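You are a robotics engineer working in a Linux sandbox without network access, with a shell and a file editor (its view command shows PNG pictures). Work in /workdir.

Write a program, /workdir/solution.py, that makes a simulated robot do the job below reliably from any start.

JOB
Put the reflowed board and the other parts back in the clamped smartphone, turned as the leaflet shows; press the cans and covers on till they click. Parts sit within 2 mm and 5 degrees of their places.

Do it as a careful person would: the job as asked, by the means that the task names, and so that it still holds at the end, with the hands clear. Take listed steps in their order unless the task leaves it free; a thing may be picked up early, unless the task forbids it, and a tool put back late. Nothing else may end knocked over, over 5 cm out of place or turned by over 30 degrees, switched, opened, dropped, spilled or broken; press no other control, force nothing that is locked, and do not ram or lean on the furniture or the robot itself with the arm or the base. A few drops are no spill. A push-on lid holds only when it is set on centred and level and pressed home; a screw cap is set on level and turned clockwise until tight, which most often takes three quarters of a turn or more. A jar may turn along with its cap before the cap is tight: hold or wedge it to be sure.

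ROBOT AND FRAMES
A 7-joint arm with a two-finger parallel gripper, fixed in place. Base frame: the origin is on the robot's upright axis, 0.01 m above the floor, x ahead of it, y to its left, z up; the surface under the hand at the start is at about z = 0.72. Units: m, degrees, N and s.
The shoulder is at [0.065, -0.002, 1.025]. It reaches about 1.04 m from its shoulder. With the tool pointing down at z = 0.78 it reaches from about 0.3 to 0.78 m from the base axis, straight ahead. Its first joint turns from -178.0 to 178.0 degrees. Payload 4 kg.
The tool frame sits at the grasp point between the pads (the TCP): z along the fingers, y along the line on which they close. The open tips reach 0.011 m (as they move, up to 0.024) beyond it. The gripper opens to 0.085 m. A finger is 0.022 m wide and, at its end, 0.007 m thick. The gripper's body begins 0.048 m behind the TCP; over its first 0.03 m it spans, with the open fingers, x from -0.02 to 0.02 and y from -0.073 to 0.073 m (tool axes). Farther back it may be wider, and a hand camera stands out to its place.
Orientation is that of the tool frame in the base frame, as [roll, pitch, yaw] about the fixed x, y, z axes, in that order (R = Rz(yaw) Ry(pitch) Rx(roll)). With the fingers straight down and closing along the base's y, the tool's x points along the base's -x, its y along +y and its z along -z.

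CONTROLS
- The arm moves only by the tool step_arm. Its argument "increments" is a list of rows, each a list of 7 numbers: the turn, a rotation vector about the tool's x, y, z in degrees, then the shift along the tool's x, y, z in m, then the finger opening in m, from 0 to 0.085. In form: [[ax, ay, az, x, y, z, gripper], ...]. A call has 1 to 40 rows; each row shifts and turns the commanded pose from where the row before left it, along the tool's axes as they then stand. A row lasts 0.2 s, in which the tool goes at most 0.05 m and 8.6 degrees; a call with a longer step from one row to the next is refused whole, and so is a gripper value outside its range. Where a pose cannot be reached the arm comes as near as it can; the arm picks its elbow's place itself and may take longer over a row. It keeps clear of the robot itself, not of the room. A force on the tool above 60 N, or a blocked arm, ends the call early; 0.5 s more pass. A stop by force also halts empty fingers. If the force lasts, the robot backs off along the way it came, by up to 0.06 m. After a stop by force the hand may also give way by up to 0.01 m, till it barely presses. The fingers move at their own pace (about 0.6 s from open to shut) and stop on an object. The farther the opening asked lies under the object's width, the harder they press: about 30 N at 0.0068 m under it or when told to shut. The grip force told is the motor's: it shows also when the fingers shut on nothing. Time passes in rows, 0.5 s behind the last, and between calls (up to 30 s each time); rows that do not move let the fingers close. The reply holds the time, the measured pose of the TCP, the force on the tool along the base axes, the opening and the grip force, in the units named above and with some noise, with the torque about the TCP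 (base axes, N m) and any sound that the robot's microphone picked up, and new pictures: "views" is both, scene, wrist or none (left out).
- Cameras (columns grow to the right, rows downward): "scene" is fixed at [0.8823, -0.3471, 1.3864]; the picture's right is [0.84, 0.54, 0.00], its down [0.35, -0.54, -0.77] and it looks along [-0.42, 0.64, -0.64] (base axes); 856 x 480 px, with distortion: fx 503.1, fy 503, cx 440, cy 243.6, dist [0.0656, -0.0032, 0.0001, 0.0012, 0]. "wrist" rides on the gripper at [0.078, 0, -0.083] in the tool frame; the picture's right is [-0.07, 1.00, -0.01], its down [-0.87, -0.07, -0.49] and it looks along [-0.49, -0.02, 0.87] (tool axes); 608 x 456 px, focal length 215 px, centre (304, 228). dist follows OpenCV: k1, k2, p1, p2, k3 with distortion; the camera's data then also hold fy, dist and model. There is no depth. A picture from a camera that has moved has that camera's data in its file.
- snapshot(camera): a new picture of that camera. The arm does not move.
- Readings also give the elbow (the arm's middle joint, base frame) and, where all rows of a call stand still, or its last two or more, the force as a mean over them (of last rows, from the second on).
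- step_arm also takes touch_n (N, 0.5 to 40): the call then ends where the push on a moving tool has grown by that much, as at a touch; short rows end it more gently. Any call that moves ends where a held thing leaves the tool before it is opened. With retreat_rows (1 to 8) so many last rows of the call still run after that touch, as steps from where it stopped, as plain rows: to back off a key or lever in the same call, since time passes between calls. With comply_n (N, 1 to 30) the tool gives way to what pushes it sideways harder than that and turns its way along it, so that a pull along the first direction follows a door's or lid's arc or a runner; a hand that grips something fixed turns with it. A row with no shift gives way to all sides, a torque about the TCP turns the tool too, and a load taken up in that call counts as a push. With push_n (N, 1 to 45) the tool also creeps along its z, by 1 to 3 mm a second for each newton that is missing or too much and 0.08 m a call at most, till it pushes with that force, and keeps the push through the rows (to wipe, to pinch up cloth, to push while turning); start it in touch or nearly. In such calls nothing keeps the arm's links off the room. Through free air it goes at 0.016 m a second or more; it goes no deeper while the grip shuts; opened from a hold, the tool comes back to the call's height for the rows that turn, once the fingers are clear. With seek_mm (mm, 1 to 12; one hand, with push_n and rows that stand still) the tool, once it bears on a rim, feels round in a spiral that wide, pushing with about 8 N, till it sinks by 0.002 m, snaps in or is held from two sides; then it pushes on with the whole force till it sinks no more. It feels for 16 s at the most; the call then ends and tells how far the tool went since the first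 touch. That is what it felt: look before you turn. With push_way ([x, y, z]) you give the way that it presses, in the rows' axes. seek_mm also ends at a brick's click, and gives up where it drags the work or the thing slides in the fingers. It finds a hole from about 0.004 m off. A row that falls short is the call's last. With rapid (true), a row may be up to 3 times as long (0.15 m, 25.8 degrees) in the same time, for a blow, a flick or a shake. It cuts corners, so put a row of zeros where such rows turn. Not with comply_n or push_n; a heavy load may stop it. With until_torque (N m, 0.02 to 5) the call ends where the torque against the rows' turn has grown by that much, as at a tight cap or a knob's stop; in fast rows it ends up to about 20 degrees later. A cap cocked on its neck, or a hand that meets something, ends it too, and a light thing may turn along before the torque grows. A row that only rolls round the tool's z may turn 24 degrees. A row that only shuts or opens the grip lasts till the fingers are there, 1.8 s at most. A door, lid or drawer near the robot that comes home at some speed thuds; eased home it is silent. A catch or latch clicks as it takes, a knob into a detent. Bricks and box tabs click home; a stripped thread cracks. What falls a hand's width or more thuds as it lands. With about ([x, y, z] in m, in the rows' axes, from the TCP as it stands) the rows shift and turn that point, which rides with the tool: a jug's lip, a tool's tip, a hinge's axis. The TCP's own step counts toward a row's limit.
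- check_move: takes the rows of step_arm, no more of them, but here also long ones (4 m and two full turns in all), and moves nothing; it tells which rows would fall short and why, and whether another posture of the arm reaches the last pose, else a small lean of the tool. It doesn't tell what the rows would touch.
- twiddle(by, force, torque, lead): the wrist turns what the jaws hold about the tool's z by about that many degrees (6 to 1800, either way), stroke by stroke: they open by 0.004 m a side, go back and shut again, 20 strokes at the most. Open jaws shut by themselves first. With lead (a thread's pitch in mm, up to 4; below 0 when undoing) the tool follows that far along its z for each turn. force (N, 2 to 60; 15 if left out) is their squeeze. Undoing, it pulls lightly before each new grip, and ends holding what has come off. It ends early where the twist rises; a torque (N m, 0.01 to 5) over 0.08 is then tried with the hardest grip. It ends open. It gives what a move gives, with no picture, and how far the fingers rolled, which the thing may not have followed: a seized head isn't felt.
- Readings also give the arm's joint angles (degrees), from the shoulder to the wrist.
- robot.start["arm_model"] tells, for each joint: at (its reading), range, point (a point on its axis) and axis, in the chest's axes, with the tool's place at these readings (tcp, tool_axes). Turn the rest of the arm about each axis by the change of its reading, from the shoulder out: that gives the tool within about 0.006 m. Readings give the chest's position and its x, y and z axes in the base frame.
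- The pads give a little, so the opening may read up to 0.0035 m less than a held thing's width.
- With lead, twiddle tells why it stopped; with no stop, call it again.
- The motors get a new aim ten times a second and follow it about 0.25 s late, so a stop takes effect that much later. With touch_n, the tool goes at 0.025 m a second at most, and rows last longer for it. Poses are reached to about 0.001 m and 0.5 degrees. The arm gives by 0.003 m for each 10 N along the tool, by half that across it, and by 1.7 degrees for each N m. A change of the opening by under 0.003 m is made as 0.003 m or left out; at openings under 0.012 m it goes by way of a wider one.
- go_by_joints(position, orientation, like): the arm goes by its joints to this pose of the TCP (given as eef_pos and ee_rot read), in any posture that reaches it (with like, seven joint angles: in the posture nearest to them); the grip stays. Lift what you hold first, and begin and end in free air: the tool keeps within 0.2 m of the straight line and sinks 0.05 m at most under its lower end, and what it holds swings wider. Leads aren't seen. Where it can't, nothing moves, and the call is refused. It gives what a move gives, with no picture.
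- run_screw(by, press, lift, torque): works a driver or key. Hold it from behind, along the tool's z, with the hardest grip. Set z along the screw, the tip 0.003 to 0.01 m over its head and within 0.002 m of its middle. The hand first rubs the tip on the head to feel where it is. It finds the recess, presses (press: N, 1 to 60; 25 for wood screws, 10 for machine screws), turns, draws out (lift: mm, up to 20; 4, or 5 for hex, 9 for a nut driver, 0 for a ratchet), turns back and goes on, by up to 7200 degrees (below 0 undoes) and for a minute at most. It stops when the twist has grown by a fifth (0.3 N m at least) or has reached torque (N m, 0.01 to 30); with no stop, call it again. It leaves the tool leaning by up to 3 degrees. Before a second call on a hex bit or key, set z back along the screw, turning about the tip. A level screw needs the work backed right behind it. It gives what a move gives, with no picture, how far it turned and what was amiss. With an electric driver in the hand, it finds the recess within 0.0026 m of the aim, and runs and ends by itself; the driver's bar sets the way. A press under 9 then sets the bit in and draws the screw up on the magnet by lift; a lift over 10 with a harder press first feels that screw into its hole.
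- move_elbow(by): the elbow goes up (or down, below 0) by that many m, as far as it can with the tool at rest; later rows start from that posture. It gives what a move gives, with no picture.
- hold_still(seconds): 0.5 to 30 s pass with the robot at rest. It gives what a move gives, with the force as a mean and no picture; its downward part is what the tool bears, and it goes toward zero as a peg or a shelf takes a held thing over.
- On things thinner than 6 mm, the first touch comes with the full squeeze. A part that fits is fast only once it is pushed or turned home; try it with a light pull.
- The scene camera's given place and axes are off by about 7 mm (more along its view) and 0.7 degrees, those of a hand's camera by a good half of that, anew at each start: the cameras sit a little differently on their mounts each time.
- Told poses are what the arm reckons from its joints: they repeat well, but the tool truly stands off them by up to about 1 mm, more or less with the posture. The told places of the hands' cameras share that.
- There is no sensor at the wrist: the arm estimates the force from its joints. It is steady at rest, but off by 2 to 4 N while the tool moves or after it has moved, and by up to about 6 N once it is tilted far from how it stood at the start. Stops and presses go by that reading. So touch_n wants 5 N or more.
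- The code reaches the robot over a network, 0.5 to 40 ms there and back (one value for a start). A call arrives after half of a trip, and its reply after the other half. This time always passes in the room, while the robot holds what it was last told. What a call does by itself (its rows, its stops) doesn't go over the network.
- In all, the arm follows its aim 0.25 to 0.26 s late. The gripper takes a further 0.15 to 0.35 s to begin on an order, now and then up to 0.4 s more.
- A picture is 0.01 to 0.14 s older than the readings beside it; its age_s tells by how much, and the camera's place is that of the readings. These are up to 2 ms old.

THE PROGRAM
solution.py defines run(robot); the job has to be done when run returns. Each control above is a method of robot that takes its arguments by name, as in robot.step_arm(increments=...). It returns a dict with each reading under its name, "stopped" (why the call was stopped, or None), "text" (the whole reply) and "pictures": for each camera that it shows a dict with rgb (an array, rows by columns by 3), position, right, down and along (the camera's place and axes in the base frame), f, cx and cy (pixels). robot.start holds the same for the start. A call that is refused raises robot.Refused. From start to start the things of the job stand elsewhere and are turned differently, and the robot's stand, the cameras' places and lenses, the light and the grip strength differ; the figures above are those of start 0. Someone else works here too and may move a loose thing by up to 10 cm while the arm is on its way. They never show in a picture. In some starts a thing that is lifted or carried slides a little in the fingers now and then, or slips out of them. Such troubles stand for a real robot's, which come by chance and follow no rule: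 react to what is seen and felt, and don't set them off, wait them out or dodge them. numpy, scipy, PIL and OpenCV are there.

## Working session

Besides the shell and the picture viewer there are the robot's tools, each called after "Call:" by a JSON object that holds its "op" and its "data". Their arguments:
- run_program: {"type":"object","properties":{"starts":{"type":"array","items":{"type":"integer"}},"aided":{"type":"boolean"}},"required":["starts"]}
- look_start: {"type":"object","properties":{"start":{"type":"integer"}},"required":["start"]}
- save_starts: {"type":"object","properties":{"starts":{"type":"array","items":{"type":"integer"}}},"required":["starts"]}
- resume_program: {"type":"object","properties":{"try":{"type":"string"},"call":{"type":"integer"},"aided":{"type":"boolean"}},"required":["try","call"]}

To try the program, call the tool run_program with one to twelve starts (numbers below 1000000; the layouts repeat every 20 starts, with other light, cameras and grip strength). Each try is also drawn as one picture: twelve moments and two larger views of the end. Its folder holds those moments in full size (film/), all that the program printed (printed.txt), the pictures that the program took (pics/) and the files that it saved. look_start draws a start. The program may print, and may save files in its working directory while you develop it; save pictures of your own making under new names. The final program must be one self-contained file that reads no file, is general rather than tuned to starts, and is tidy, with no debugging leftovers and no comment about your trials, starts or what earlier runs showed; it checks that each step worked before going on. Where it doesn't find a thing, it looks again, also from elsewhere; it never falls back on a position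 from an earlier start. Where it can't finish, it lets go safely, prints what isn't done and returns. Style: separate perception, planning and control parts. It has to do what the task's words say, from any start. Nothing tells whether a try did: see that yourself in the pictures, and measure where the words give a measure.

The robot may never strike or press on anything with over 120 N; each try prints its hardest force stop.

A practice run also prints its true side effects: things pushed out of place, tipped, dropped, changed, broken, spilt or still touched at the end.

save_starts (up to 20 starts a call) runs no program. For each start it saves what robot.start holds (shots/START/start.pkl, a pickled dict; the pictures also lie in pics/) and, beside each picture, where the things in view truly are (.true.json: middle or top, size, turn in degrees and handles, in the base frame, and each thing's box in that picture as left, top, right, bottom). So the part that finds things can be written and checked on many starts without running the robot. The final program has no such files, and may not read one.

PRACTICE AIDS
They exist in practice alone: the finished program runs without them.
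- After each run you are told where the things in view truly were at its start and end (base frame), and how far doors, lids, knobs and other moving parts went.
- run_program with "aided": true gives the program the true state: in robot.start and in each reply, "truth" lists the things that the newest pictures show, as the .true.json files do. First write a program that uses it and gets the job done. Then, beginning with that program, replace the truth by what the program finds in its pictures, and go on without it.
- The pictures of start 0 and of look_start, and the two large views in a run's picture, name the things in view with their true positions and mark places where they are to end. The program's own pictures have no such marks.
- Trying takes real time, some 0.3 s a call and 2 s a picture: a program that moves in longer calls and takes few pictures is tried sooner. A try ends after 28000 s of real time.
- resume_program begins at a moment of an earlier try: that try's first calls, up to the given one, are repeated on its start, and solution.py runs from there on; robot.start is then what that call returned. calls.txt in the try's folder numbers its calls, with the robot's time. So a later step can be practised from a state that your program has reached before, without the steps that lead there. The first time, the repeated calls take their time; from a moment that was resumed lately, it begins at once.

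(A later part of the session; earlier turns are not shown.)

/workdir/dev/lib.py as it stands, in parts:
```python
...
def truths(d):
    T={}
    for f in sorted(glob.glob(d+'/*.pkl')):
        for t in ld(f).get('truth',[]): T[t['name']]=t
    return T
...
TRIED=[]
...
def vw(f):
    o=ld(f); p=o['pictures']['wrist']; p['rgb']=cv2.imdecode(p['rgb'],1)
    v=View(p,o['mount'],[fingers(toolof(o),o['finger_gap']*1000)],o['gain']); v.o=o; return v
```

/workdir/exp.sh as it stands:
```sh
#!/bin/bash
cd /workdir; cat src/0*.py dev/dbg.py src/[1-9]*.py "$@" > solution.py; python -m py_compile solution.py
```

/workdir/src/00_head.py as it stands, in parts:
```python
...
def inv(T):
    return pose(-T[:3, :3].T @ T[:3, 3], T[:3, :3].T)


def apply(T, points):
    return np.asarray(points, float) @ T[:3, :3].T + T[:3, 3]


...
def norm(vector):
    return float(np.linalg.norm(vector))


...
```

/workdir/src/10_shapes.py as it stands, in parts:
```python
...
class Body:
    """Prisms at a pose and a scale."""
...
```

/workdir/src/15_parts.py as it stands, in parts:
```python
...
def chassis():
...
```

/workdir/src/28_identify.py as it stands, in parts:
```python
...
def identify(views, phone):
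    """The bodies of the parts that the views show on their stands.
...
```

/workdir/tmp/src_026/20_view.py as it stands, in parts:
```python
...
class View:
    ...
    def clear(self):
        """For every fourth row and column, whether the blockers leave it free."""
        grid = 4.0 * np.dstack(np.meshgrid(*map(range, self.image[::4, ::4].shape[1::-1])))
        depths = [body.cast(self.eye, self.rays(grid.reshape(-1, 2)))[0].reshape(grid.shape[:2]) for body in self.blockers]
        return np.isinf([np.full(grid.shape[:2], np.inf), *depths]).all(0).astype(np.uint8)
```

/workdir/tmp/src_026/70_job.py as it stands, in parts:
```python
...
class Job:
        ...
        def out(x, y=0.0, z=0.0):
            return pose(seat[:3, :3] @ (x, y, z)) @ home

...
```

```bash
cd /workdir && cat src/50_survey.py src/60_grasp.py; cat dev/lg.py tmp/b.py tmp/c.py tmp/w.py
```

```text
# =============================================================================================
# Planning: where to look
# =============================================================================================

WORK_AREA = (450.0, 0.0, 760.0), 650.0   # middle and half width of where the arm could reach a phone
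FREE_SPACE = (-485, -900), (485, 225)    # in the phone's frame: over the bench and short of the leaflet
HAND_OUTLINE = (100, 25, -90), (100, -25, -90), (0, 75, -60), (0, -75, -60), (-50, 0, -150), (0, 0, -360)
TRAVEL_HEIGHT = 15.0                     # of the fingertips over the phone


def intrusion(phone, tool):
    """How far, and which way, the hand sticks out of the free space."""
    points = apply(inv(phone.pose) @ tool, HAND_OUTLINE)[:, :2]
    beyond = points - np.clip(points, *FREE_SPACE)
    return phone.pose[:3, :2] @ (beyond.max(0, initial=0) + beyond.min(0, initial=0))


def raised(phone, tool, gap=0.0, height=TRAVEL_HEIGHT):
    """The tool's pose moved up or down until the fingertips are that high over the phone."""
    return shift(z=phone.pose[2, 3] + height + tip_length(gap) - tool[2, 3]) @ tool


class Lookout:
    """Takes the hand's camera round to find the phone and the parts."""

    def __init__(self, arm):
        self.arm = arm
        self.mount, self.gain = np.eye(4), None
        self.phone = None   # grows by the parts that are fitted
        self.places = {}    # the body of each loose part, where it was last seen
        self.stands = {}    # the stand of each part that the fingers have been at

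    def look(self):
        picture = self.arm.photograph("wrist")
        if self.gain is None:
            self.gain = white_balance(picture)
        keep(self)  #DBG
        return View(picture, self.mount, [fingers(self.arm.tool, self.arm.gap)], self.gain)

    def look_from(self, tool):
        """Look from this pose, or from as near to it as the room and the arm's reach allow."""
        if self.phone:
            tool = pose(-intrusion(self.phone, tool)) @ tool
        self.arm.swing(self.arm.kinematics.leaned(tool))
        return self.look()

    def look_down(self, point, height, swivel=0.0, ahead=35.0):
        """Look from above with the fingertips that high over a point, and the point that far toward the camera."""
        heading = self.arm.kinematics.outward(point) + swivel
        return self.look_from(hand_down(point + Z * (height + tip_length(0)), heading) @ shift(x=-ahead))

    def look_near(self, point, height=10.0, ahead=35.0):
        """Look down on a place of the bench, with the fingers out of the way."""
        self.arm.grip(85)
        return self.look_down(np.append(point[:2], self.phone.pose[2, 3]), height, 0, ahead)

    def spot_phone(self, pattern):
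        """Roughly where the phone is: by the fixed camera, or else by the hand's from several places."""
        picture = self.arm.robot.start["pictures"]["scene"]
        for azimuth in (0, 35, -35, 70, -70, None):
            found = sight(View(picture, gain=white_balance(picture)), pattern, *WORK_AREA, (0.95, 1.05), 1)[0]
            if found.score > 0.17:
                return found.pose
            if azimuth is not None:
                self.look_down(rot(Z * azimuth) @ (550, 0, WORK_AREA[0][2]), 200)
                picture = self.arm.reply["pictures"]["wrist"]
        raise Trouble("the phone is nowhere to be seen")

    def measure_phone(self):
        """Find the phone's pose and size, and with them how the camera truly sits on the hand."""
        pattern = Pattern(chassis() + clamps(), 1)
        phone, views, bodies = Body(chassis(), self.spot_phone(pattern)), [], []
        for height, swivel, ahead in ((140, 0, 35), (90, 70, 75), (30, 140, 20), (20, 80, 0), (25, 0, 60), (20, -80, 80),
                                      (25, -140, 30), (100, -90, -10)):
            view = self.look_down(phone.pose[:3, 3], height, swivel, ahead)
            fits = []
            for scale in (phone.scale,) if len(views) > 2 else phone.scale * np.arange(0.88, 1.13, 0.04):
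                T = sight(view, pattern, phone.pose[:3, 3], 45, [scale], 1)[0].pose
                fits.append(align([view], Body(phone.prisms, T, scale), (1.5, 1.5, 3, 0.5, 0.5, 1.5)))
            fit = align([view], max(fits, key=lambda fit: fit.support).body, (2, 2, 4, 1, 1, 1), search=False)
            log('phone view', swivel, fit.support, fit.count, fit.body.scale)  #DBG
            if fit.support > 0.5:
                views.append(view)
                bodies.append(fit.body)
                phone, self.mount = calibrate(views, bodies)
        if len(views) < 5:
            raise Trouble("the phone could not be measured")

        spot = phone.to_base((8.5, 34, -POCKET_DEPTH))
        T = hand_down(spot + Z * tip_length(14), yaw_of(phone.pose) + 90)
        self.arm.grip(14)
        self.arm.swing(shift(z=40) @ T)
        self.arm.line(shift(z=15) @ T)
        if not self.arm.creep(shift(z=-15) @ T):
            raise Trouble("the phone could not be felt")
        error = Z * (self.arm.tool[2, 3] - T[2, 3])
        log('touch', error[2], self.arm.force, self.arm.gap)  #DBG
        self.arm.line(shift(z=40) @ T)
        self.mount = pose(error @ views[0].told[:3, :3]) @ self.mount
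        self.phone = phone.moved(pose(error) @ phone.pose)
        PHONE[:] = [self.phone]; log('phone', self.phone.pose, self.phone.scale, 'mount', self.mount, 'gain', self.gain)  #DBG

    def survey(self):
        """Look over the bench on both sides of the phone and note where the parts seem to be."""
        stations = (-150, 50), (-280, 50), (-280, -120), (-150, -120), (180, -130), (330, -140), (340, 20), (180, 40)
        views = [self.look_near(apply(self.phone.pose, (x, y, 0)), 65, 25) for x, y in stations]
        self.places = identify(views, self.phone)
        log('survey misses', [p.name for p in PARTS if p not in self.places])  #DBG

    def on_stand(self, part):
        """Whether the part lies on its own stand, which it overhangs."""
        body = self.places[part]
        return (tilt_of(body.pose) < 10 and abs(body.foot[2] - part.height_on(STAND, self.phone)) < 3
                and norm(body.foot - self.stands.get(part, body).foot) < 10)

    def obstacles(self, part):
        """What is known to stand round a part; the phone and its clamps come first."""
        return [self.phone, replace(self.phone, prisms=clamps()),
                *(stand for other, stand in self.stands.items() if other is not part or not self.on_stand(part)),
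                *(body for other, body in self.places.items() if other is not part)]

    def recognise(self, part, guess):
        """Look closely at a guessed place; return the part's body if it is there."""
        view = self.look_near(guess.foot, max(8, part.pattern.radius - 45), min(70, 90 - 0.7 * part.pattern.radius))
        fit = best_fit(part, sight(view, part.pattern, guess.foot, 15, [guess.scale], 2), guess.scale, 0.6)
        log('recognise', part.name, fit and fit.info, fit and off_truth(part, fit.body))  #DBG
        return fit and fit.body

    def search(self, part, station, patterns):
        """Look at a place from two sides; return the part's body if it lies on anything near there."""
        height = max(10, 1.5 * (part.pattern.radius - 25))
        views = [self.look_near(station, height, ahead) for ahead in (15, 70)]
        taken = [corners(other, body, 3) for other, body in self.places.items() if other is not part]
        sightings = scan(views[1], part, patterns, self.phone, (BENCH, MAT, STAND, 1), taken)
        for sighting in sightings:
            sighting.score /= 1 + (norm((sighting.pose[:3, 3] - station)[:2]) / (80 + height)) ** 2
        TRIED.clear()  #DBG
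        fit = best_fit(part, sightings, self.phone.scale, 0.62, views[:1], self.obstacles(part)[:2])
        log('search', fit and fit.info, fit and off_truth(part, fit.body))  #DBG
        return fit and fit.body

    def find(self, part, undisturbed):
        """Look for a part where it was last known to be, and then ever farther from there."""
        origin = self.places.get(part, self.phone).foot
        body = undisturbed and part in self.places and self.recognise(part, self.places[part])
        grid = [apply(self.phone.pose, (x, y, 0)) for x in range(-385, 386, 110) for y in (-160, -50, 60)]
        stations = [origin] + sorted(grid, key=lambda point: norm(point - origin))
        while stations and not body:
            station = stations.pop(0)
            patterns = part.patterns if part in self.stands and norm(station - origin) < 130 else [part.pattern]
            body = self.search(part, station, patterns)
            if body and norm((body.foot - station)[:2]) > 25:
                body = self.search(part, body.foot, patterns)
        if not body:
            raise Hopeless("it is nowhere to be seen")
        self.places[part] = body
        return body

    def measure(self, part, body, tool):
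        """A loose part's pose from two looks, the second of them from this pose of the tool."""
        views = [self.look_from(tool @ shift(x=-60)), self.look_from(tool)]
        tilt, yaw = 2.5 if part.kind == "back" else 0.3, 30 / part.pattern.radius
        body = align(views[:1], body, (0.8, 0.8, 1, tilt, tilt, yaw)).body
        fit = align(views, body, (0.4, 0.4, 2, tilt, tilt, yaw / 2))
        log('measure', fit.support, fit.count, off_truth(part, fit.body), 'level', (fit.body.pose[2, 3] - self.phone.pose[2, 3]) / body.scale + part.hollow)  #DBG
        error = fit.body.pose[2, 3] - part.height_on(STAND, self.phone)
        if abs(error) < 2.5 and part.kind != "back":   # a stand is level, and its height is better known than seen
            T = levelled(shift(z=-0.8 * error) @ fit.body.pose)
            fit = align(views[:1], body.moved(T), (0.5, 0.5, 0, 0, 0, yaw / 2), search=False)
            stand = box((0, 0), np.add(part.size[:2], 2), (MAT - STAND, part.hollow), "unknown")
            self.stands.setdefault(part, Body([stand], fit.body.pose, body.scale))
        if fit.support < 0.55:
            raise Trouble("it is no longer where it was")
        self.places[part] = fit.body
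        return fit.body

    def measure_held(self, part, held):
        """Look at the part in the fingers and the phone below; return the part's pose in the tool's frame."""
        view, tool = self.look(), self.arm.tool
        spread = np.abs(np.array([(0.3, 0.25, 2.0), (0.4, 0.6, 2.0 if part.kind == "tray" else 0.5)]) @ held[:3, :3]).ravel()
        fit = align([view], Body(part.prisms, tool @ held, self.phone.scale), spread, [self.phone])
        log('held', fit.support, fit.count, (inv(tool) @ fit.body.pose)[:3, 3] - held[:3, 3], rotvec(inv(tool) @ fit.body.pose @ inv(held)))  #DBG
        self.refit_phone([view], fit.body)
        return inv(tool) @ fit.body.pose if fit.support > 0.5 else held

    def refit_phone(self, views, other):
        """The arm's own errors differ with its posture, so the phone is measured anew beside each part."""
        fit = align(views, self.phone, (0.3, 0.3, 0, 0, 0, 0.1), [other], search=False)
        log('  phone', fit.support, fit.count, inv(self.phone.pose) @ fit.body.pose)  #DBG
        if fit.support > 0.5 and fit.count > 100:
            self.phone = fit.body

    def inspect(self, part):
        """Look at a part that lies on its seat; return its pose relative to the seat."""
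        T = raised(self.phone, hand_down(part.seat_in(self.phone)[:3, 3], bearing(self.arm.aim[:3, 0])))
        views = [self.look_from(T), self.look_from(T @ shift(x=-60))]
        body = self.places[part]
        self.refit_phone(views, body)
        angle = 60 / part.pattern.radius
        body = align(views[1:], body, (1.2, 1.2, 0.5, 0.3, 0.3, angle), [self.phone]).body
        fit = align(views, body, (0.3, 0.3, 1, angle / 2, angle / 2, angle / 3), [self.phone])
        colour = max(resemblance(view, fit.body, [self.phone])[0] for view in views)
        offset = part.off_seat(fit.body, self.phone)
        log('inspect', fit.support, fit.count, colour, offset, 'true', true_seat(part))  #DBG
        if colour < 0.5 or fit.support < 0.45 and fit.count > 40:
            raise Trouble("it is not to be seen on its seat")
        self.places[part] = body.moved(part.seat_in(self.phone) @ offset)
        return offset

    def note_fitted(self, part):
        """From now on the part belongs to the phone."""
        local = inv(self.phone.pose) @ self.places.pop(part).pose
        local = pose((*local[:2, 3] / self.phone.scale, part.seat[2]), rot(Z * yaw_of(local)))
        self.phone = replace(self.phone, prisms=self.phone.prisms + [prism.moved(local) for prism in part.prisms])


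# =============================================================================================
# Planning: how to hold a part
# =============================================================================================

BEVEL = 2.5          # the pads begin this far above the fingertips
LEAST_DEPTH = 2.8    # of the fingertips under the top of what they are to hold
UNDERCUT = {"pocket": 1.0, "can": 6.0, "cover": 4.0, "tray": 6.0, "back": -0.5}    # of the fingertips under a part's foot
REST_HEIGHT = {"pocket": 2.4, "can": 1.5, "cover": 1.3, "tray": 0.0, "back": 1.0}  # where it is let go at the lowest
SLANT_HEIGHT = 60.0  # over the phone, where the hand changes its slant
APPROACH, RELEASE = 12.0, 3.0                                                      # how far the fingers open round it


@dataclass
class Grasp:
    body: Body          # the part, in that one of its like turns to which the hold refers
    hold: np.ndarray    # the tool's pose in the part's frame
    width: float
    depth: float
    cost: float
    goal: np.ndarray = None   # about where the tool is to let go

    @property
    def opening(self):
        """The gap with which the fingers go down round the part."""
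        return max(min(self.width + APPROACH, 70), self.width + APPROACH / 2)

    @property
    def tool(self):
        return self.body.pose @ self.hold


def fingertips(tool, gap, travel=0.0, margin=0.6):
    """Points on the undersides of the bevelled fingertips, swept as they open by the travel."""
    knots = np.array([0, 2.4, 5, 7]) + (-margin, -margin, margin + travel / 2, margin + travel / 2)
    x, y, side = map(np.ravel, np.meshgrid(np.linspace(-1, 1, 17) * (FINGER_WIDTH / 2 + margin),
                                           np.linspace(knots[0], knots[-1], 14), (-1, 1)))
    return apply(tool, np.column_stack([x, side * (gap / 2 + y), tip_length(gap) - np.interp(y, knots, (2.5, 0, 0, 2))]))


def overlap(points, bodies):
    """How far the points have to rise to lie above the bodies."""
    near = [body for body in bodies if norm((body.pose[:3, 3] - points.mean(0))[:2]) < 80 + np.ptp(points, axis=0).max()]
    return float(np.max(from_above(near, points)[0] - points[:, 2])) if near else -np.inf


def release_height(part, tool, width, phone):
    """How far above this pose of the tool the fingers can let go without touching the phone."""
    return max(overlap(fingertips(tool, width, RELEASE), [phone]) + 0.5, REST_HEIGHT[part.kind])


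def holds(part, body, leans):
    """The ways to take a part by two opposite sides, with the hand leaning about the line of the grip."""
    size = body.scale * np.array(part.size)
    for quarter, lean in itertools.product(range(4), leans):
        length, width, top = size[quarter % 2], size[1 - quarter % 2], size[2]
        offsets, depth = np.array([0, -0.5, 0.5, -1, 1]) * (45 if part.kind == "back" else 7), top + UNDERCUT[part.kind]
        if part.kind == "pocket" and part.thin:   # the pads reach under a bare board, and must miss its stand
            offsets, depth = np.array([-1, 1] * bool(width > length)) * (FINGER_WIDTH / 2 + 1.5 + 0.1 * length), top + 3.8
        if part.kind == "tray":
            width, top = body.scale * CAP_WIDTH, body.scale * CAP_TOP
            offsets = [] if quarter % 2 else [(body.scale * CAP_X + 6.5) * (1 - quarter)]
        for offset in offsets if width < 78 else []:
            middle = np.clip(offset, *np.multiply((-1, 1), max(0, length - FINGER_WIDTH) / 2))
            hold = (hand_down(Z * (top - depth), 90 * quarter) @ shift(x=middle) @ turn(y=lean)
                    @ shift(x=offset - middle, z=-tip_length(width)))
            yield Grasp(body, hold, width, depth, 0.8 * abs(offset / offsets[-1]) + 0.15 * abs(lean) + 0.02 * width)


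def grasps(part, body, on_stand, phone, obstacles, kinematics):
    """The upright holds that leave room for the hand both where the part lies and at its seat."""
    if tilt_of(body.pose) > (20 if part.kind == "back" else 8) or part.thin and not on_stand:
        return
    body = body if part.kind == "back" else body.moved(levelled(body.pose))
    far = min(kinematics.slack(raised(phone, hand_down(b.foot, 0))) - margin for b, margin in ((body, 30), (phone, 70))) < 0
    ground = -np.inf if on_stand else 0.0
    for grasp in holds(part, body, range(-15, 16, 3) if far else [0]):
        there = part.seat_in(phone) @ grasp.hold
        drop = release_height(part, there, grasp.width, phone)
        for T in part.like_poses(body.pose):
            here = T @ grasp.hold
            tips = fingertips(here, grasp.width, grasp.opening - grasp.width)
            loss = max(0.0, overlap(tips, obstacles) + 0.2, ground - apply(inv(T), tips)[:, 2].min())
            twists = np.array([kinematics.twist(here), kinematics.twist(there)]) / 300
            if grasp.depth - loss > LEAST_DEPTH and not intrusion(phone, here).any():
                yield Grasp(body.moved(T), shift(z=loss) @ grasp.hold, grasp.width, grasp.depth - loss,
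                            grasp.cost + drop + 3 * loss + twists @ twists + np.ptp(twists) ** 2, there)


def underside(tool, gap):
    """Points on that side of the hand which comes lowest when it slants with the camera up."""
    back, share, side = map(np.ravel, np.meshgrid(np.linspace(0, 130, 53), np.linspace(0, 1, 10), (-1, 1)))
    inner, outer = np.where(back < 70, gap / 2 - APPROACH / 2, 0), np.interp(back, (0, 33, 70), (gap / 2 + 7, gap / 2 + 13, 73))
    return apply(tool, np.column_stack([-np.interp(back, (32, 33, 99, 100), (FINGER_WIDTH / 2, 20, 20, 40)),
                                        side * (inner + share * (outer - inner)), tip_length(gap) - back]))


def slanting(point, heading, slant, gap):
    """The tool's pose with the fingers slanting down toward the heading and their lower corners at the point."""
    return hand_down(point, heading) @ turn(y=slant) @ shift(x=FINGER_WIDTH / 2, z=-tip_length(gap))


def laid_down(grasp, slant, stand, phone, kinematics):
    """The tool's pose that sets a pinched part on a stand, rolled as far toward upright as the fingers allow."""
    def bring(heading, slant):
        T = slanting(stand.foot, heading, slant, grasp.width)
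        return T, grasp.body.moved(T @ inv(grasp.hold))

    while slant > -37 and not grasp.body.upright:
        T, body = bring(0, slant - 1)
        if fingertips(T, grasp.width)[:, 2].min() < body.points[:, 2].min() - 2 and slant < 0 or tilt_of(body.pose) < 10:
            break
        slant -= 1
    choices = []
    for heading in range(0, 360, 5):
        T, body = bring(heading, slant)
        topple = rot(Z * heading) @ X * 0.35 * np.ptp(body.points[:, 2]) * (not body.upright)
        T = pose(np.append((stand.foot - topple - body.foot)[:2], stand.points[:, 2].max() - body.points[:, 2].min())) @ T
        skew = abs(wrap(yaw_of(body.pose) - yaw_of(stand.pose), 180)) * grasp.body.upright
        if kinematics.slack(raised(phone, T, height=SLANT_HEIGHT)) > 5 and not intrusion(phone, T).any():
            choices.append((skew + 0.1 * abs(kinematics.twist(T)), heading, T))
    return next((T for *_, T in sorted(choices) if kinematics.reaches(T, raised(phone, T, height=SLANT_HEIGHT))), None)


def pinches(part, body, stand, phone, obstacles, kinematics):
    """The ways to bring a fallen part to a stand. The corners of slanting pads reach lower than upright ones."""
    sides = levelled(body.pose)[:3, :3]
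    yaw = bearing(sides[:, np.argmin(abs(sides[2]).round())])
    block = Body([box((0, 0), part.size[:2], (0, part.size[2]), "unknown")], body.pose, body.scale).points
    for heading, slant in itertools.product(yaw + np.arange(0, 360, 90), (68, 55, 40, 25)):
        length, width, _ = np.ptp(block @ rot(Z * heading), axis=0)
        ahead = BEVEL - (length / 2 - 2) * (part.thin and not body.upright)
        T = slanting(body.foot + rot(Z * heading) @ X * ahead, heading, slant, width)
        grasp = Grasp(body, inv(body.pose) @ T, width, block[:, 2].max() - body.foot[2], 0.0)
        loss = max(0.0, overlap(underside(T, grasp.opening), obstacles))
        bite = grasp.depth - loss - BEVEL * np.cos(np.radians(slant))
        if bite > 0.1 and width < 72 and not intrusion(phone, T).any():
            grasp.hold, grasp.depth = inv(body.pose) @ shift(z=loss) @ T, grasp.depth - loss
            grasp.goal = laid_down(grasp, slant, stand, phone, kinematics)
            if grasp.goal is not None:
                end = grasp.goal @ inv(grasp.hold)
                skew = abs(wrap(yaw_of(end) - yaw_of(stand.pose), 180)) * (part.thin and body.upright)
                grasp.cost = ((tilt_of(end) + skew) / 10 - 3 * min(bite, 0.8) + slant / 50 + loss / 2
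                              + (kinematics.twist(T) / 150) ** 2)
                yield grasp


def choose(choices, phone, kinematics, failed, height=TRAVEL_HEIGHT):
    """The best of the grasps that the arm reaches, if possible away from the tool's poses that have failed."""
    def cost(grasp):
        return grasp.cost + 5 * sum(norm(T[:3, 3] - grasp.tool[:3, 3]) < 15 and abs(T[:3, 1] @ grasp.tool[:3, 1]) > 0.8
                                    for T in failed)

    for grasp in sorted(choices, key=cost):
        if kinematics.reaches(grasp.tool, *(raised(phone, T, height=height) for T in (grasp.tool, grasp.goal))):
            return grasp
    return None


def pressing_pose(body, phone, kinematics, heading):
    """The tool's pose with its shut fingers on a body, clear of the phone and turned little from a heading."""
    choices, middle = [], np.append(body.foot[:2], body.points[:, 2].max())
    for quarter, x, y in itertools.product(range(4), (0, -7, 7), (0, -3.5, 3.5)):
        T = hand_down(middle, yaw_of(phone.pose) + 90 * quarter) @ shift(x, y)
        lift = raised(phone, T) @ inv(T)
        T = inv(lift) @ kinematics.leaned(lift @ T, 8) @ shift(z=-tip_length(0))
        sink = overlap(fingertips(T, 0, margin=0), [body])
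        if np.isfinite(sink) and not intrusion(phone, T).any():
            T = shift(z=sink) @ T
            crowding = max(overlap(fingertips(T, 0), [phone]), -1.0)
            choices.append((crowding + 0.05 * np.hypot(x, y) + abs(wrap(bearing(T[:3, 0]) - heading)) / 1500, len(choices), T))
    for *_, T in sorted(choices):
        if kinematics.reaches(raised(phone, T)):
            return T
    raise Hopeless("the arm does not reach it")


"""lg.py RUN... : anomalies only; lg.py RUN -p name : full log of a part; -a: one line for every part"""
import sys,re,glob
args=sys.argv[1:]; part=None; every='-a' in args
if every: args.remove('-a')
if '-p' in args: i=args.index('-p'); part=args[i+1]; del args[i:i+2]
def nums(l): return [float(x) for x in re.findall(r'(?<![\w/.])-?\d+\.?\d*(?:e-?\d+)?(?![/\d])',l.split(' ',1)[1])]
for run in [r for a in args for r in sorted(glob.glob(f'runs/{a}*'))]:
    blocks=re.split(r'(?m)^(?=\S+ =====)',open(run+'/log.txt').read()); print('##',run[5:],len(blocks)-1,'attempts')
    for b in blocks:
        L=b.strip().split('\n'); head=L[0].replace('=====','').rsplit(' ',1)[0]
        if part:
            if part in head: print('\n'.join(l[:170] for l in L if '  phone' not in l))
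            continue
        out=[]
        for l in L:
            if ' ' not in l: continue
            k=l.split()[1]; n=nums(l); t=l.split(' ',1)[1].strip(); pic=l.split()[0]
            if k in('=====','phone','touch','opened') or t=='survey misses []' or 'heard: snap' in t:
                if k=='opened' and n[0]<1.5: out.append(t)
            elif k=='recognise':
                if 'None' in t[:40] or len(n)>7 and (max(abs(n[4]),abs(n[5]))>2.5 or abs(n[7])>8) or n[1]<.7 or n[3]<.5: out.append(pic+' rec '+t[t.find('[') if '[' in t else -4:])
            elif k=='grasp':
                if n[4]>0 or n[5]<4: out.append(t)
            elif k=='measure':
                if n[0]<.62 or len(n)>6 and (max(abs(n[2]),abs(n[3]))>1.6 or abs(n[4])>1.5 and 'back' not in head and 'tray' not in head): out.append(pic+' '+t)
            elif k=='gripped':
                if max(map(abs,n[:3]))>.9 or abs(n[6])>.8: out.append(pic+' '+t)
            elif k=='held':
                if n[0]>.5 and (max(abs(n[2]),abs(n[3]))>.6 or abs(n[4])>1.4): out.append(pic+' '+t)
            elif k=='release':
                if max(abs(n[0]),abs(n[1]))>.8: out.append(t)
            elif k=='inspect':
                if every or n[0]<.6 or n[2]<.6 or max(abs(n[3]),abs(n[4]))>.9 or abs(n[8])>3 and 'coin' not in head or len(n)>13 and n[13]>0: out.append(pic+' '+t)
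            elif k=='press':
                if 'True' not in t: out.append(t)
            else: out.append(pic+' '+t[:140])
        if out: print(head+':','; '.join(out))
import sys,re,glob
keys=sys.argv[2].split(',')
for run in sorted(glob.glob(f'runs/{sys.argv[1]}*')):
    print('##',run)
    for b in re.split(r'(?m)^(?=\S+ =====)',open(run+'/log.txt').read())[1:]:
        L=b.strip().split('\n'); t='; '.join(l.split(' ',1)[1].strip()[:90] for l in L[1:] if l.split()[1] in keys)
        print(L[0].split()[0],L[0].split()[2][:6]+':',re.sub(r'(\.\d)\d+',r'\1',t))
"""c.py OUT half RUN:n:part ... crops round the true place of a part (or x,y,z)"""
exec(open('/workdir/dev/lib.py').read())
ims=[]; h=float(sys.argv[2])
for a in sys.argv[3:]:
    run,ns,name=a.split(':'); run=glob.glob(f'runs/{run}*')[0]
    for n in map(int,ns.split(',')):
        v=vw(f'{run}/{n:03d}.pkl'); t=None; k=n
        if name=='tip': P=apply(toolof(v.o),(0,0,22))
        elif name[0]=='@': P=[p for p in PARTS if name[1:] in p.name][0].seat_in(Body([],*v.o['phone']))[:3,3]
        else:
            while not t: t=[t for t in ld(f'{run}/{k:03d}.pkl').get('truth',[]) if name in t['name']]; k-=1
            P=1000*np.array(t[0]['centre'])
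        c=v.project(P); s=250; k=s/(2*h*215/norm(P-v.eye))
        im=cv2.warpAffine(u8(v.image,.8),np.array([[k,0,s/2-k*c[0]],[0,k,s/2-k*c[1]]]),(s,s),flags=cv2.INTER_CUBIC); cv2.putText(im,str(n),(2,12),0,.4,(0,255,255)); ims.append(im)
cv2.imwrite(f'tmp/{sys.argv[1]}.png',mont(ims,min(5,len(ims))))
exec(open('/workdir/dev/lib.py').read())
ims=[u8(vw(glob.glob(f'runs/{sys.argv[2]}/{int(n):03d}.pkl')[0]).image,.9)[:340] for n in sys.argv[3:]]
cv2.imwrite(f'tmp/{sys.argv[1]}.png',mont(ims,min(2,len(ims))))
```

```bash
cd /workdir && ./exp.sh && python - <<'E'
import re
s=open('dev/lg.py').read()
s=s.replace("""                if 'None' in t[:40] or len(n)>7 and (max(abs(n[4]),abs(n[5]))>2.5 or abs(n[7])>8) or n[1]<.7 or n[3]<.5:""","""                if 'None' in t[:40] or len(n)>9 and (max(abs(n[6]),abs(n[7]))>2.5 or abs(n[9])>8) or n[1]<.7 or n[3]<.5:""")
s=s.replace("""            elif k=='press':""","""            elif k=='felt':
                if every or abs(n[0])>.8: out.append(t)
            elif k in('feed','fed'):
                if 'True' in t: out.append(t)
            elif k=='press':""")
open('dev/lg.py','w').write(s)
E
```

```text
(no output)
```

Call:
{"op": "run_program", "data": {"starts": [26,53], "aided": true}}

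```text
start 26: the program ran to its end; ended at 1095 s after 906 calls; force stops 0; side effects: none; picture: runs/027_start26/film.png
truly, at the start (base frame, m): reflowed main board middle [0.454, 0.564, 0.75], turned -35.0 degrees; main camera middle [0.448, 0.505, 0.751], turned -56.0 degrees; wide camera middle [0.403, 0.526, 0.751], turned -180.0 degrees; macro camera middle [0.357, 0.55, 0.751], turned -34.0 degrees; selfie camera middle [0.333, 0.502, 0.75], turned 165.0 degrees; earpiece middle [0.291, 0.524, 0.75], turned -10.0 degrees; coin motor middle [0.313, 0.572, 0.75], turned 162.0 degrees; audio jack middle [0.377, 0.48, 0.75], turned 60.0 degrees; loudspeaker middle [0.42, 0.461, 0.75], turned -9.0 degrees; port board middle [0.39, 0.404, 0.75], turned 1.0 degrees; phone battery middle [0.668, 0.276, 0.751], turned 155.0 degrees; card tray middle [0.532, 0.159, 0.749], turned -45.0 degrees; large shield can middle [0.405, 0.592, 0.748], turned 155.0 degrees; small shield can middle [0.35, 0.62, 0.748], turned 52.0 degrees; board cover middle [0.601, 0.209, 0.748], turned -61.0 degrees; lower cover middle [0.307, 0.442, 0.748], turned 154.0 degrees
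truly, at the end (base frame, m): main camera middle [0.569, 0.397, 0.765], turned -46.0 degrees; wide camera middle [0.559, 0.387, 0.765], turned 134.0 degrees; macro camera middle [0.55, 0.378, 0.765], turned -48.0 degrees; selfie camera middle [0.588, 0.384, 0.764], turned 135.0 degrees; earpiece middle [0.599, 0.372, 0.764], turned -44.0 degrees; coin motor middle [0.314, 0.571, 0.75], turned 162.0 degrees; audio jack middle [0.484, 0.319, 0.764], turned -46.0 degrees; loudspeaker middle [0.517, 0.286, 0.764], turned -45.0 degrees; port board middle [0.496, 0.308, 0.764], turned -47.0 degrees; phone battery middle [0.534, 0.331, 0.764], turned -46.0 degrees; card tray middle [0.583, 0.351, 0.76], turned -46.0 degrees; board cover middle [0.576, 0.361, 0.766], turned -46.0 degrees; lower cover middle [0.307, 0.441, 0.748], turned 154.0 degrees; back cover middle [0.684, 0.136, 0.747], turned 146.0 degrees; blue parts board middle [0.648, 0.184, 0.742], turned -44.0 degrees; leaflet middle [0.789, 0.41, 0.865], turned -48.0 degrees
Not done: the coin motor is not fitted, because something is in the way of the fingers.
Not done: the lower cover is not fitted, because the coin motor is missing under it.
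Not done: the back cover is not fitted, because the coin motor is missing under it.

start 53: the program ran to its end; ended at 1058 s after 845 calls; force stops 0; side effects: none; picture: runs/027_start53/film.png
truly, at the start (base frame, m): reflowed main board middle [0.726, -0.028, 0.751], turned 110.0 degrees; main camera middle [0.665, -0.053, 0.752], turned 108.0 degrees; wide camera middle [0.655, -0.004, 0.752], turned -68.0 degrees; macro camera middle [0.59, 0.034, 0.752], turned -108.0 degrees; earpiece middle [0.576, 0.081, 0.751], turned -68.0 degrees; coin motor middle [0.643, 0.046, 0.751], turned 90.0 degrees; audio jack middle [0.603, -0.015, 0.751], turned -6.0 degrees; loudspeaker middle [0.615, -0.063, 0.751], turned -110.0 degrees; port board middle [0.546, -0.077, 0.751], turned 99.0 degrees; phone battery middle [0.645, -0.354, 0.752], turned 121.0 degrees; card tray middle [0.474, -0.388, 0.75], turned 86.0 degrees; large shield can middle [0.708, 0.036, 0.749], turned 109.0 degrees; small shield can middle [0.693, 0.097, 0.749], turned -160.0 degrees; board cover middle [0.555, -0.381, 0.749], turned -85.0 degrees; lower cover middle [0.526, 0.011, 0.749], turned 108.0 degrees; back cover middle [0.584, -0.588, 0.743], turned -153.0 degrees
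truly, at the end (base frame, m): back cover middle [0.638, -0.221, 0.768], turned -95.0 degrees; blue parts board middle [0.582, -0.427, 0.743], turned -77.0 degrees; blue parts board middle [0.616, 0.01, 0.743], turned -77.0 degrees; leaflet middle [0.886, -0.319, 0.865], turned -87.0 degrees
```

```bash
cd /workdir && python dev/lg.py 027 | cut -c1-420
```

```text
## 027_start26 22 attempts
319/56  selfie camera: 350/62 inspect 0.513 39 0.79 [0.46 1.04 -0.1 -0.62 -0.83 6.42] true [0.1 0.3 -0.3 0.8 0]; 357/62 drag 0.23 [-0.45 1.04 0 0 0 6.42]; 371/64 inspect 0.5 24 0.776 [0.14 0.24 -0.93 0.23 5.2 0.36] true [0.1 0.3 -0.3 -0.2 0]; 377/64 drag 1.157 [-0.14 0.24 0 0 0 0.36]
439/72  port board: 445/75 measure 0.551 372 [0.2 -0.8 -0.5 0.1 0.1 0] level -16.886; 455/76 held 0.73 122 [-0.15 -0.65 -0.8] [-0.23 -0.17 0.45]
519/84  coin motor: 521/85 rec None; 525/87 search [0.29 0.65 136 0.42 0.48 41.6] [187.2 -187.6 -9.5 -2 4.1 0]; grasp [0 0 24.23] 0 lean 0 depth 3.55 cost 6.657; 529/89 measure 0.721 136 [186.3 -186.6 -9.2 -1.9 0 0] level -25.768; 537/89 touched 4.52 [0.3 -0.4 1.9]; 537/89 TROUBLE something is in the way of the fingers
541/89  coin motor: 545/91 search None None; 549/93 search None None; 553/95 search [0.16 0.62 96 0.41 0.45 2.72] [187 -187.4 -11.5 2.1 3.2 0]; 557/97 search None None; 561/99 search None None; 565/101 search [0.1 0.94 68 0.43 0.47 47.28] [185.4 -182 -4.5 -7.3 1.8 0]; 569/103 search [0.29 0.77 136 0.43 0.48 27.54] [187.1 -187.1 -7.9 6.4 4.2 0]; grasp [0 0 24.23] 0 lean 0 depth 3.55 cost 6.678; 573/105 measure 0.544 1
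573/105  coin motor: 577/107 search None None; 581/109 search None None; 585/111 search [0.16 0.67 96 0.41 0.45 2.93] [186.9 -187.4 -11.1 2.3 3.3 0]; 589/113 search None None; 593/115 search None None; 597/117 search [0.11 0.91 68 0.44 0.47 29.06] [185.5 -182.4 -4.5 2.8 1.8 0]; 601/119 search None None; 605/121 search None None; 609/123 search [0.21 0.7 102 0.51 0.54 53.13] [273.2 -273.3 -7.3 3.7 2.2 0]; 613/125 sear
629/127  coin motor: 633/129 search [0.27 0.68 136 0.43 0.49 30.87] [272.8 -274.4 -7.5 -0.7 2.7 0]; grasp [0 0 24.23] 0 lean 0 depth 3.55 cost 6.685; 637/131 measure 0.64 136 [272.8 -274.1 -7.9 -0.7 0.1 0] level -24.398; 645/131 touched 3.269 [0.6 -1.1 1]; 645/131 TROUBLE something is in the way of the fingers
649/131  coin motor: 653/133 search [0.28 0.65 136 0.43 0.49 20.78] [272.6 -274.4 -8.1 1 2.5 0]; grasp [0 0 24.23] 0 lean 0 depth 3.55 cost 6.715; 657/135 measure 0.728 136 [272 -274.8 -7.1 1.5 0 0] level -23.569; 665/135 touched 2.152 [0.5 -0.4 0.1]; 665/135 TROUBLE something is in the way of the fingers
669/135  coin motor: 673/137 search [0.28 0.67 136 0.45 0.51 33.81] [272.4 -274.7 -8.1 6.4 3.4 0]; grasp [0 0 24.23] 180 lean 0 depth 3.55 cost 6.72; 677/139 measure 0.632 136 [272.7 -274.2 -6.8 5.2 0 0] level -23.289; 685/139 touched 2.276 [1.4 -1.3 0.3]; 685/139 TROUBLE something is in the way of the fingers
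689/139  coin motor: 693/141 search [0.28 0.65 136 0.43 0.49 31.56] [272.4 -274.7 -8.7 1.6 4.3 0]; grasp [0 0 24.23] 0 lean 0 depth 3.55 cost 6.657; 697/143 measure 0.654 136 [272.3 -274.1 -8.3 0.5 0 0] level -24.791; 705/143 touched 3.457 [2.2 -0.9 1.1]; 705/143 TROUBLE something is in the way of the fingers
709/143  coin motor: 713/145 search [0.29 0.68 136 0.49 0.55 39.8] [272.6 -274.4 -9.3 3.5 2.9 0]; grasp [0 0 24.23] 0 lean 0 depth 3.55 cost 6.693; 717/147 measure 0.706 136 [272.6 -274.6 -9.3 3.3 0 0] level -25.819; 725/147 touched 4.67 [0.7 0 0]; 725/147 TROUBLE something is in the way of the fingers
769/153  phone battery: 782/156 gripped [-0.75 0.01 -1.19 -0.3 -0.1 -0.1] -0.0188 17.3; 786/157 held 0.911 135 [-0.34 0.1 1.54] [-0.3 -0.05 -0.09]
860/167  card tray: fed True [16.36 -0.09 0.41 0.07 -1.26 0.03] [2.46 0.67 -0.3]; 902/171 pushed -0.52 [15.82 1.09 -0.2]
## 027_start53 19 attempts
51/16  reflowed main board: 64/19 gripped [-0.63 1.49 -0.87 -0.2 0.2 -0.24] 0.49 18.3; 66/19 ! stopped in row 3: the held thing left the tool; the commanded pose is now the measured one; 67/19 TROUBLE it slipped out of the fingers
70/19  reflowed main board: 74/21 search [0.6 0.9 963 0.69 0.68 157.65] [1.2 -1.1 1.6 0.3 1.3 0]
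335/60  selfie camera: 366/66 inspect 0.5 34 0.739 [1.11 0.72 0.12 -1.16 -2.69 2.87] true [-0.5 -1.1 -0 -0.2 0]; 373/66 drag -0.312 [1.08 -0.7 0 0 0 2.87]; 387/68 inspect 0.417 24 0.726 [-0.78 0.32 0.05 -0.34 -0.27 0.1] true [-0.6 -0.1 -0 -0.2 0]
436/74  port board: 438/75 rec [0.61 0.68 170 0.82 0.82 197.41] [1.3 -1.2 0.7 -0.2 0.3 0]; 442/77 TROUBLE it is no longer where it was
442/77  port board: 446/79 search [0.62 0.71 354 0.83 0.83 189.74] [0.9 -1.5 -0.3 0.4 1 0]; 450/81 measure 0.548 372 [1.1 -1.4 0.3 -0.9 0.1 0] level -16.305
606/102  phone battery: 619/105 gripped [0.12 -0.39 -1.14 0.3 -0.2 -0.17] -0.0466 19.1; 623/106 held 0.893 149 [-0.36 -0.37 1.99] [0.36 0.49 -0.11]
745/124  card tray: 751/127 measure 0.946 298 [0.4 -2.2 1.5 -0.1 0.1 0] level -15.156; 787/128 pushed -0.419 [17.35 2.55 -0.22]
790/128  back cover: grasp [-0 -46.77 18.08] 90 lean 6. depth 5.397 cost 6.198; 806/131 touched -0.289 [0 -0.3 1]; 811/132 held 0.888 313 [-0.47 -0.13 3.19] [0.32 -3.66 0.1]
```

```bash
cd /workdir && export OMP_NUM_THREADS=1 && python tmp/c.py c27a 14 027_start26:85:coin 027_start26:62,64:@selfie 027_start26:74,75:port 027_start53:76,77:port 027_start53:66,68:@selfie && python tmp/w.py w27a 027_start26 85 87 && cat dev/lib.py; grep -n "coin" runs/027_start26/log.txt | head -5; python dev/lg.py 027_start53 -p reflowed
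```

```text
import glob, pickle, sys, time, os
_src=[f for f in sorted(glob.glob('/workdir/src/*.py'))]
for _f in _src: exec(compile(open(_f).read(),_f,'exec'))
np.set_printoptions(suppress=True, precision=2, linewidth=200)
def mont(ims, cols, scale=1.0):
    if scale!=1: ims=[cv2.resize(i,None,fx=scale,fy=scale,interpolation=cv2.INTER_AREA if scale<1 else cv2.INTER_CUBIC) for i in ims]
    h=max(i.shape[0] for i in ims); w=max(i.shape[1] for i in ims)
    out=np.zeros(((len(ims)+cols-1)//cols*h,cols*w,3),np.uint8)
    for k,i in enumerate(ims):
        if i.ndim==2: i=cv2.cvtColor(i,cv2.COLOR_GRAY2BGR)
        out[(k//cols)*h:(k//cols)*h+i.shape[0],(k%cols)*w:(k%cols)*w+i.shape[1]]=i
    return out
def u8(im,g=0.7): return np.ascontiguousarray((255*(np.clip(im,0,255)/255.)**g).astype(np.uint8)[...,::-1])
def ld(f): return pickle.load(open(f,'rb'))
def toolof(o): return pose(1000*np.array(o['eef_pos']),Rotation.from_euler('xyz',o['ee_rot'],degrees=True).as_matrix())
def truths(d):
    T={}
    for f in sorted(glob.glob(d+'/*.pkl')):
        for t in ld(f).get('truth',[]): T[t['name']]=t
    return T
M11=pose((-1.27,-3.54,-4.27),rot((0.01,0.04,-0.26)))
M1=pose((3.41,1.8,-0.62),rot((-0.02,0.08,-0.22)))
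BYNAME={p.name:p for p in PARTS}
def overlay(v,body,others=(),size=300,pad=6,g=0.7):
    e=Edges(v,body,others,3); P=v.project(body.to_base(np.vstack([q.rim(2)[0] for q in body.prisms])))
    P=np.clip(P,0,v.image.shape[1::-1]); c=(P.min(0)+P.max(0))/2; k=size/(np.ptp(P,axis=0).max()+2*pad)
    im=cv2.warpAffine(u8(v.image,g),np.array([[k,0,size/2-k*c[0]],[0,k,size/2-k*c[1]]]),(size,size),flags=cv2.INTER_CUBIC)
    if len(e.points):
        off,st=e.peaks(.8)
        for p,o,s in zip(e.pixels,off,st):
            cv2.circle(im,tuple(np.rint(((p-c)*k+size/2)*16).astype(int)),14,(0,255,0) if abs(o)<.7 and s>.2 else (0,0,255),-1,cv2.LINE_AA,4)
    return im
def scat(x,y,title,w=400,h=300):
    im=np.full((h,w,3),255,np.uint8); x=np.array(x,float); y=np.array(y,float)
    lo=np.array([x.min(),y.min()]); hi=np.array([x.max(),y.max()]); m=(hi-lo)*.06+1e-6; lo-=m; hi+=m
    f=lambda a,b:(int((a-lo[0])/(hi[0]-lo[0])*w),int(h-(b-lo[1])/(hi[1]-lo[1])*h))
    for k in (0,1):
        st=[s for s in (.01,.02,.05,.1,.2,.5,1,2,5,10,20,50,100,200,500) if (hi[k]-lo[k])/s<11][0]
        for t in np.arange(np.ceil(lo[k]/st),hi[k]/st)*st:
            p,q=(f(t,lo[1]),f(t,hi[1])) if k==0 else (f(lo[0],t),f(hi[0],t))
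            cv2.line(im,p,q,(150,)*3 if abs(t)<1e-9 else (225,)*3); cv2.putText(im,f'{t:.3g}',(p[0]+1,p[1]-2),0,.33,(0,0,0))
    for a,b in zip(x,y): cv2.circle(im,f(a,b),2,(200,0,0),-1)
    cv2.putText(im,title,(40,12),0,.42,(0,0,200)); cv2.rectangle(im,(0,0),(w-1,h-1),(0,0,0)); return im
import json
def shot_truth(s):
    t=json.load(open(glob.glob(f'shots/{s}/pics/*scene.true.json')[0])); return [v for v in t.values() if isinstance(v,list)][0]
TRIED=[]
def log(*a): pass
def vw(f):
    o=ld(f); p=o['pictures']['wrist']; p['rgb']=cv2.imdecode(p['rgb'],1)
    v=View(p,o['mount'],[fingers(toolof(o),o['finger_gap']*1000)],o['gain']); v.o=o; return v
144:519/84 ===== coin motor 38.446
145:521/85 recognise coin motor None None
152:541/89 ===== coin motor 41.416
163:573/105 ===== coin motor 48.171
179:629/127 ===== coin motor 57.665
## 027_start53 19 attempts
51/16 ===== reflowed main board 27.29
53/17 recognise reflowed main board [0.62 0.98 462 0.74 0.74 179.86] [0.5 -1.1 1.1 0.1 0.2 0]
53/17 grasp [0 16.06 18.13] 90 lean 0 depth 6.037 cost 8.493
57/19 measure 0.868 921 [0.8 -1 1 0.1 0.6 0] level -15.588
64/19 gripped [-0.63 1.49 -0.87 -0.2 0.2 -0.24] 0.49 18.3
66/19   ! stopped in row 3: the held thing left the tool; the commanded pose is now the measured one
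67/19 TROUBLE it slipped out of the fingers
68/19 opened 3.3 0 [0.7 -0.5 0.5]
70/19 ===== reflowed main board 27.708
74/21 search [0.6 0.9 963 0.69 0.68 157.65] [1.2 -1.1 1.6 0.3 1.3 0]
74/21 grasp [0 16.06 18.13] 90 lean 0 depth 6.037 cost 8.438
78/23 measure 0.734 921 [1.2 -0.9 1 0.2 0.1 0] level -15.657
85/23 gripped [0.16 0.11 -0.18 -0.1 0 -0.18] -0.21 17.4
89/24 held 0.888 429 [0.3 -0.42 -0.03] [0.02 -0.31 0.33]
96/24 release [0.17 -0.3 0.22] 18.5
97/24 opened 3. 0.2 [-0.4 -1.8 1.4]
104/26 inspect 0.879 900 0.754 [-0.07 0.01 0.31 -0.4 -0.19 0.3] true [-1.1 -0.8 -0 0.8 0]
111/26 felt -0.167
```

View /workdir/tmp/c27a.png

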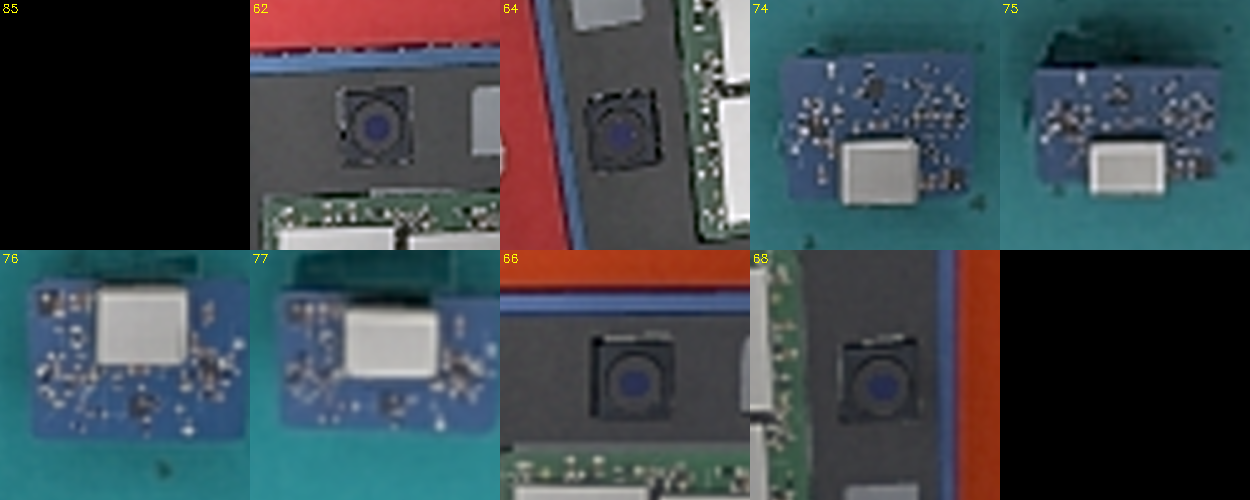

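View /workdir/tmp/w27a.png

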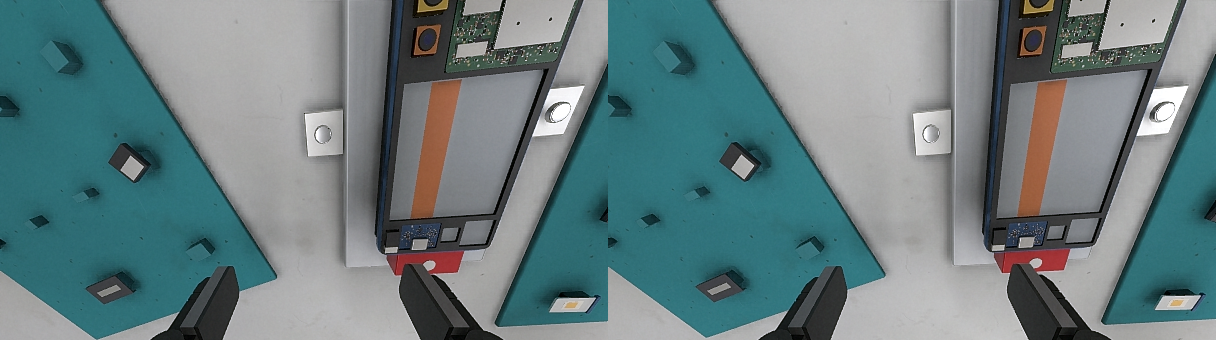

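```bash
cd /workdir && export OMP_NUM_THREADS=1 && cat > tmp/sv.py <<'E'
"""sv.py RUNDIR [name]: offline survey"""
exec(open('/workdir/dev/lib.py').read())
d=glob.glob('runs/'+sys.argv[1]+'*')[0]; T=truths(d) if 0 else {}
views=[vw(f'{d}/{n:03d}.pkl') for n in range(9,17)]
for v in views:
    for t in v.o['truth']: T[t['name']]=t
phone=Body(chassis(),*views[-1].o['phone'])
_bf=best_fit
def best_fit(part,*a,**k):
    TRIED.clear(); r=_bf(part,*a,**k)
    P=1000*np.array(T[part.name]['centre'])
    good=[(q,f) for q,f in TRIED if norm((f.body.foot-P)[:2])<6]; bad=[(q,f) for q,f in TRIED if norm((f.body.foot-P)[:2])>=6]
    g=max(good,key=lambda x:x[0],default=None); b=max(bad,key=lambda x:x[0],default=None)
    if len(sys.argv)<3 or sys.argv[2] in part.name: print(f'{part.name[:12]:12}', g and (round(g[0],2),g[1].info), b and (round(b[0],2),b[1].info,apply(inv(phone.pose),b[1].body.foot).round()))
    return r
identify(views,phone)
E
python tmp/sv.py 027_start26 | sed 's/np.float64//g; s/array//g; s/  */ /g'; ls runs
```

```text
back cover ((0.81), ([ 0.62, 0.98, 312. , 0.93, 0.92, 17.03])) ((0.16), ([ 0.21, 0.39, 315. , 0.23, 0.23, 48.88]), ([170., 65., -28.]))
phone batter ((0.65), ([ 0.55, 0.91, 148. , 0.72, 0.71, 146.32])) ((0.21), ([ 0.17, 0.49, 158. , 0.43, 0.43, 52.46]), ([111., 36., -16.]))
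board cover ((0.79), ([ 0.68, 0.96, 179. , 0.91, 0.9 , 154.08])) ((0.19), ([ 0.14, 0.58, 179. , 0.2 , 0.23, 96.37]), ([-220., 92., -17.]))
reflowed mai ((0.74), ([ 0.62, 0.96, 329. , 0.74, 0.73, 208.54])) ((0.25), ([ 0.29, 0.49, 252. , 0.41, 0.43, 48.25]), ([-31., 81., -16.]))
lower cover ((0.79), ([ 0.68, 0.98, 133. , 0.91, 0.9 , 243.68])) ((0.33), ([ 0.31, 0.62, 120. , 0.52, 0.55, 0.77]), ([ 44., 38., -18.]))
large shield ((0.85), ([ 0.84, 1. , 96. , 0.97, 0.96, 133.86])) ((0.62), ([ 0.57, 0.82, 96. , 0.97, 0.96, 3.71]), ([ 42., 79., -17.]))
card tray ((0.44), ([ 0.55, 0.62, 154. , 0.7 , 0.69, 83.13])) ((0.29), ([ 0.26, 0.53, 145. , 0.64, 0.7 , 100.72]), ([-67., 9., -16.]))
port board ((0.64), ([ 0.61, 0.85, 198. , 0.76, 0.76, 192.4 ])) ((0.32), ([ 0.29, 0.69, 172. , 0.35, 0.43, 3.43]), ([-66., 9., -16.]))
loudspeaker ((0.73), ([ 0.75, 0.94, 119. , 0.76, 0.75, 298.15])) ((0.36), ([ 0.34, 0.78, 128. , 0.3 , 0.29, 52.31]), ([-183., 46., -15.]))
small shield ((0.82), ([ 0.85, 1. , 80. , 0.89, 0.88, 205.11])) ((0.54), ([ 0.55, 0.73, 79. , 0.96, 0.96, 26.49]), ([-67., 0., -17.]))
main camera ((0.69), ([ 0.77, 1. , 137. , 0.47, 0.48, 239.04])) ((0.31), ([ 0.33, 0.49, 121. , 0.84, 0.83, 3.45]), ([ 62., 22., -16.]))
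wide camera ((0.48), ([ 0.4 , 0.89, 97. , 0.46, 0.51, 44.75])) ((0.33), ([ 0.2 , 0.67, 67. , 0.72, 0.72, 8.9 ]), ([-283., -224., -16.]))
audio jack ((0.73), ([ 0.77, 0.93, 81. , 0.87, 0.86, 258.79])) ((0.33), ([ 0.39, 0.53, 88. , 0.74, 0.73, 35.76]), ([ 60., 20., -15.]))
earpiece ((0.72), ([ 0.8 , 1. , 88. , 0.59, 0.58, 321.53])) ((0.58), ([ 0.47, 0.85, 85. , 0.88, 0.87, 122.23]), ([-55., 11., -16.]))
coin motor ((0.0), ([ 0.69, 0. , 0. , 0.48, 0.47, 187.74])) ((0.33), ([ 0.27, 0.89, 18. , 0.6 , 0.62, 32.08]), ([-66., 5., -15.]))
macro camera ((0.5), ([ 0.37, 1. , 61. , 0.46, 0.48, 40.24])) ((0.4), ([ 0.32, 0.76, 37. , 0.79, 0.79, 11.03]), ([-284., -224., -16.]))
selfie camer ((0.41), ([ 0.44, 0.71, 48. , 0.7 , 0.69, 16.34])) ((0.37), ([ 0.2 , 0.77, 44. , 0.86, 0.85, 15.93]), ([ 59., 19., -15.]))
002_start1
003_start1
004_start1
005_start1
006_start1
007_start11
008_start11
009_start11
010_start11
011_start11
012_start11
013_start11
014_start11
015_start11
016_start11
017_start11
018_start11
019_start11
020_start11
021_start11
021_start25
022_start20
022_start22
022_start23
022_start30
022_start33
022_start36
023_start20
023_start22
024_start11
024_start20
025_start41
025_start43
025_start45
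025_start46
025_start50
025_start55
026_start43
026_start45
027_start26
027_start53
```

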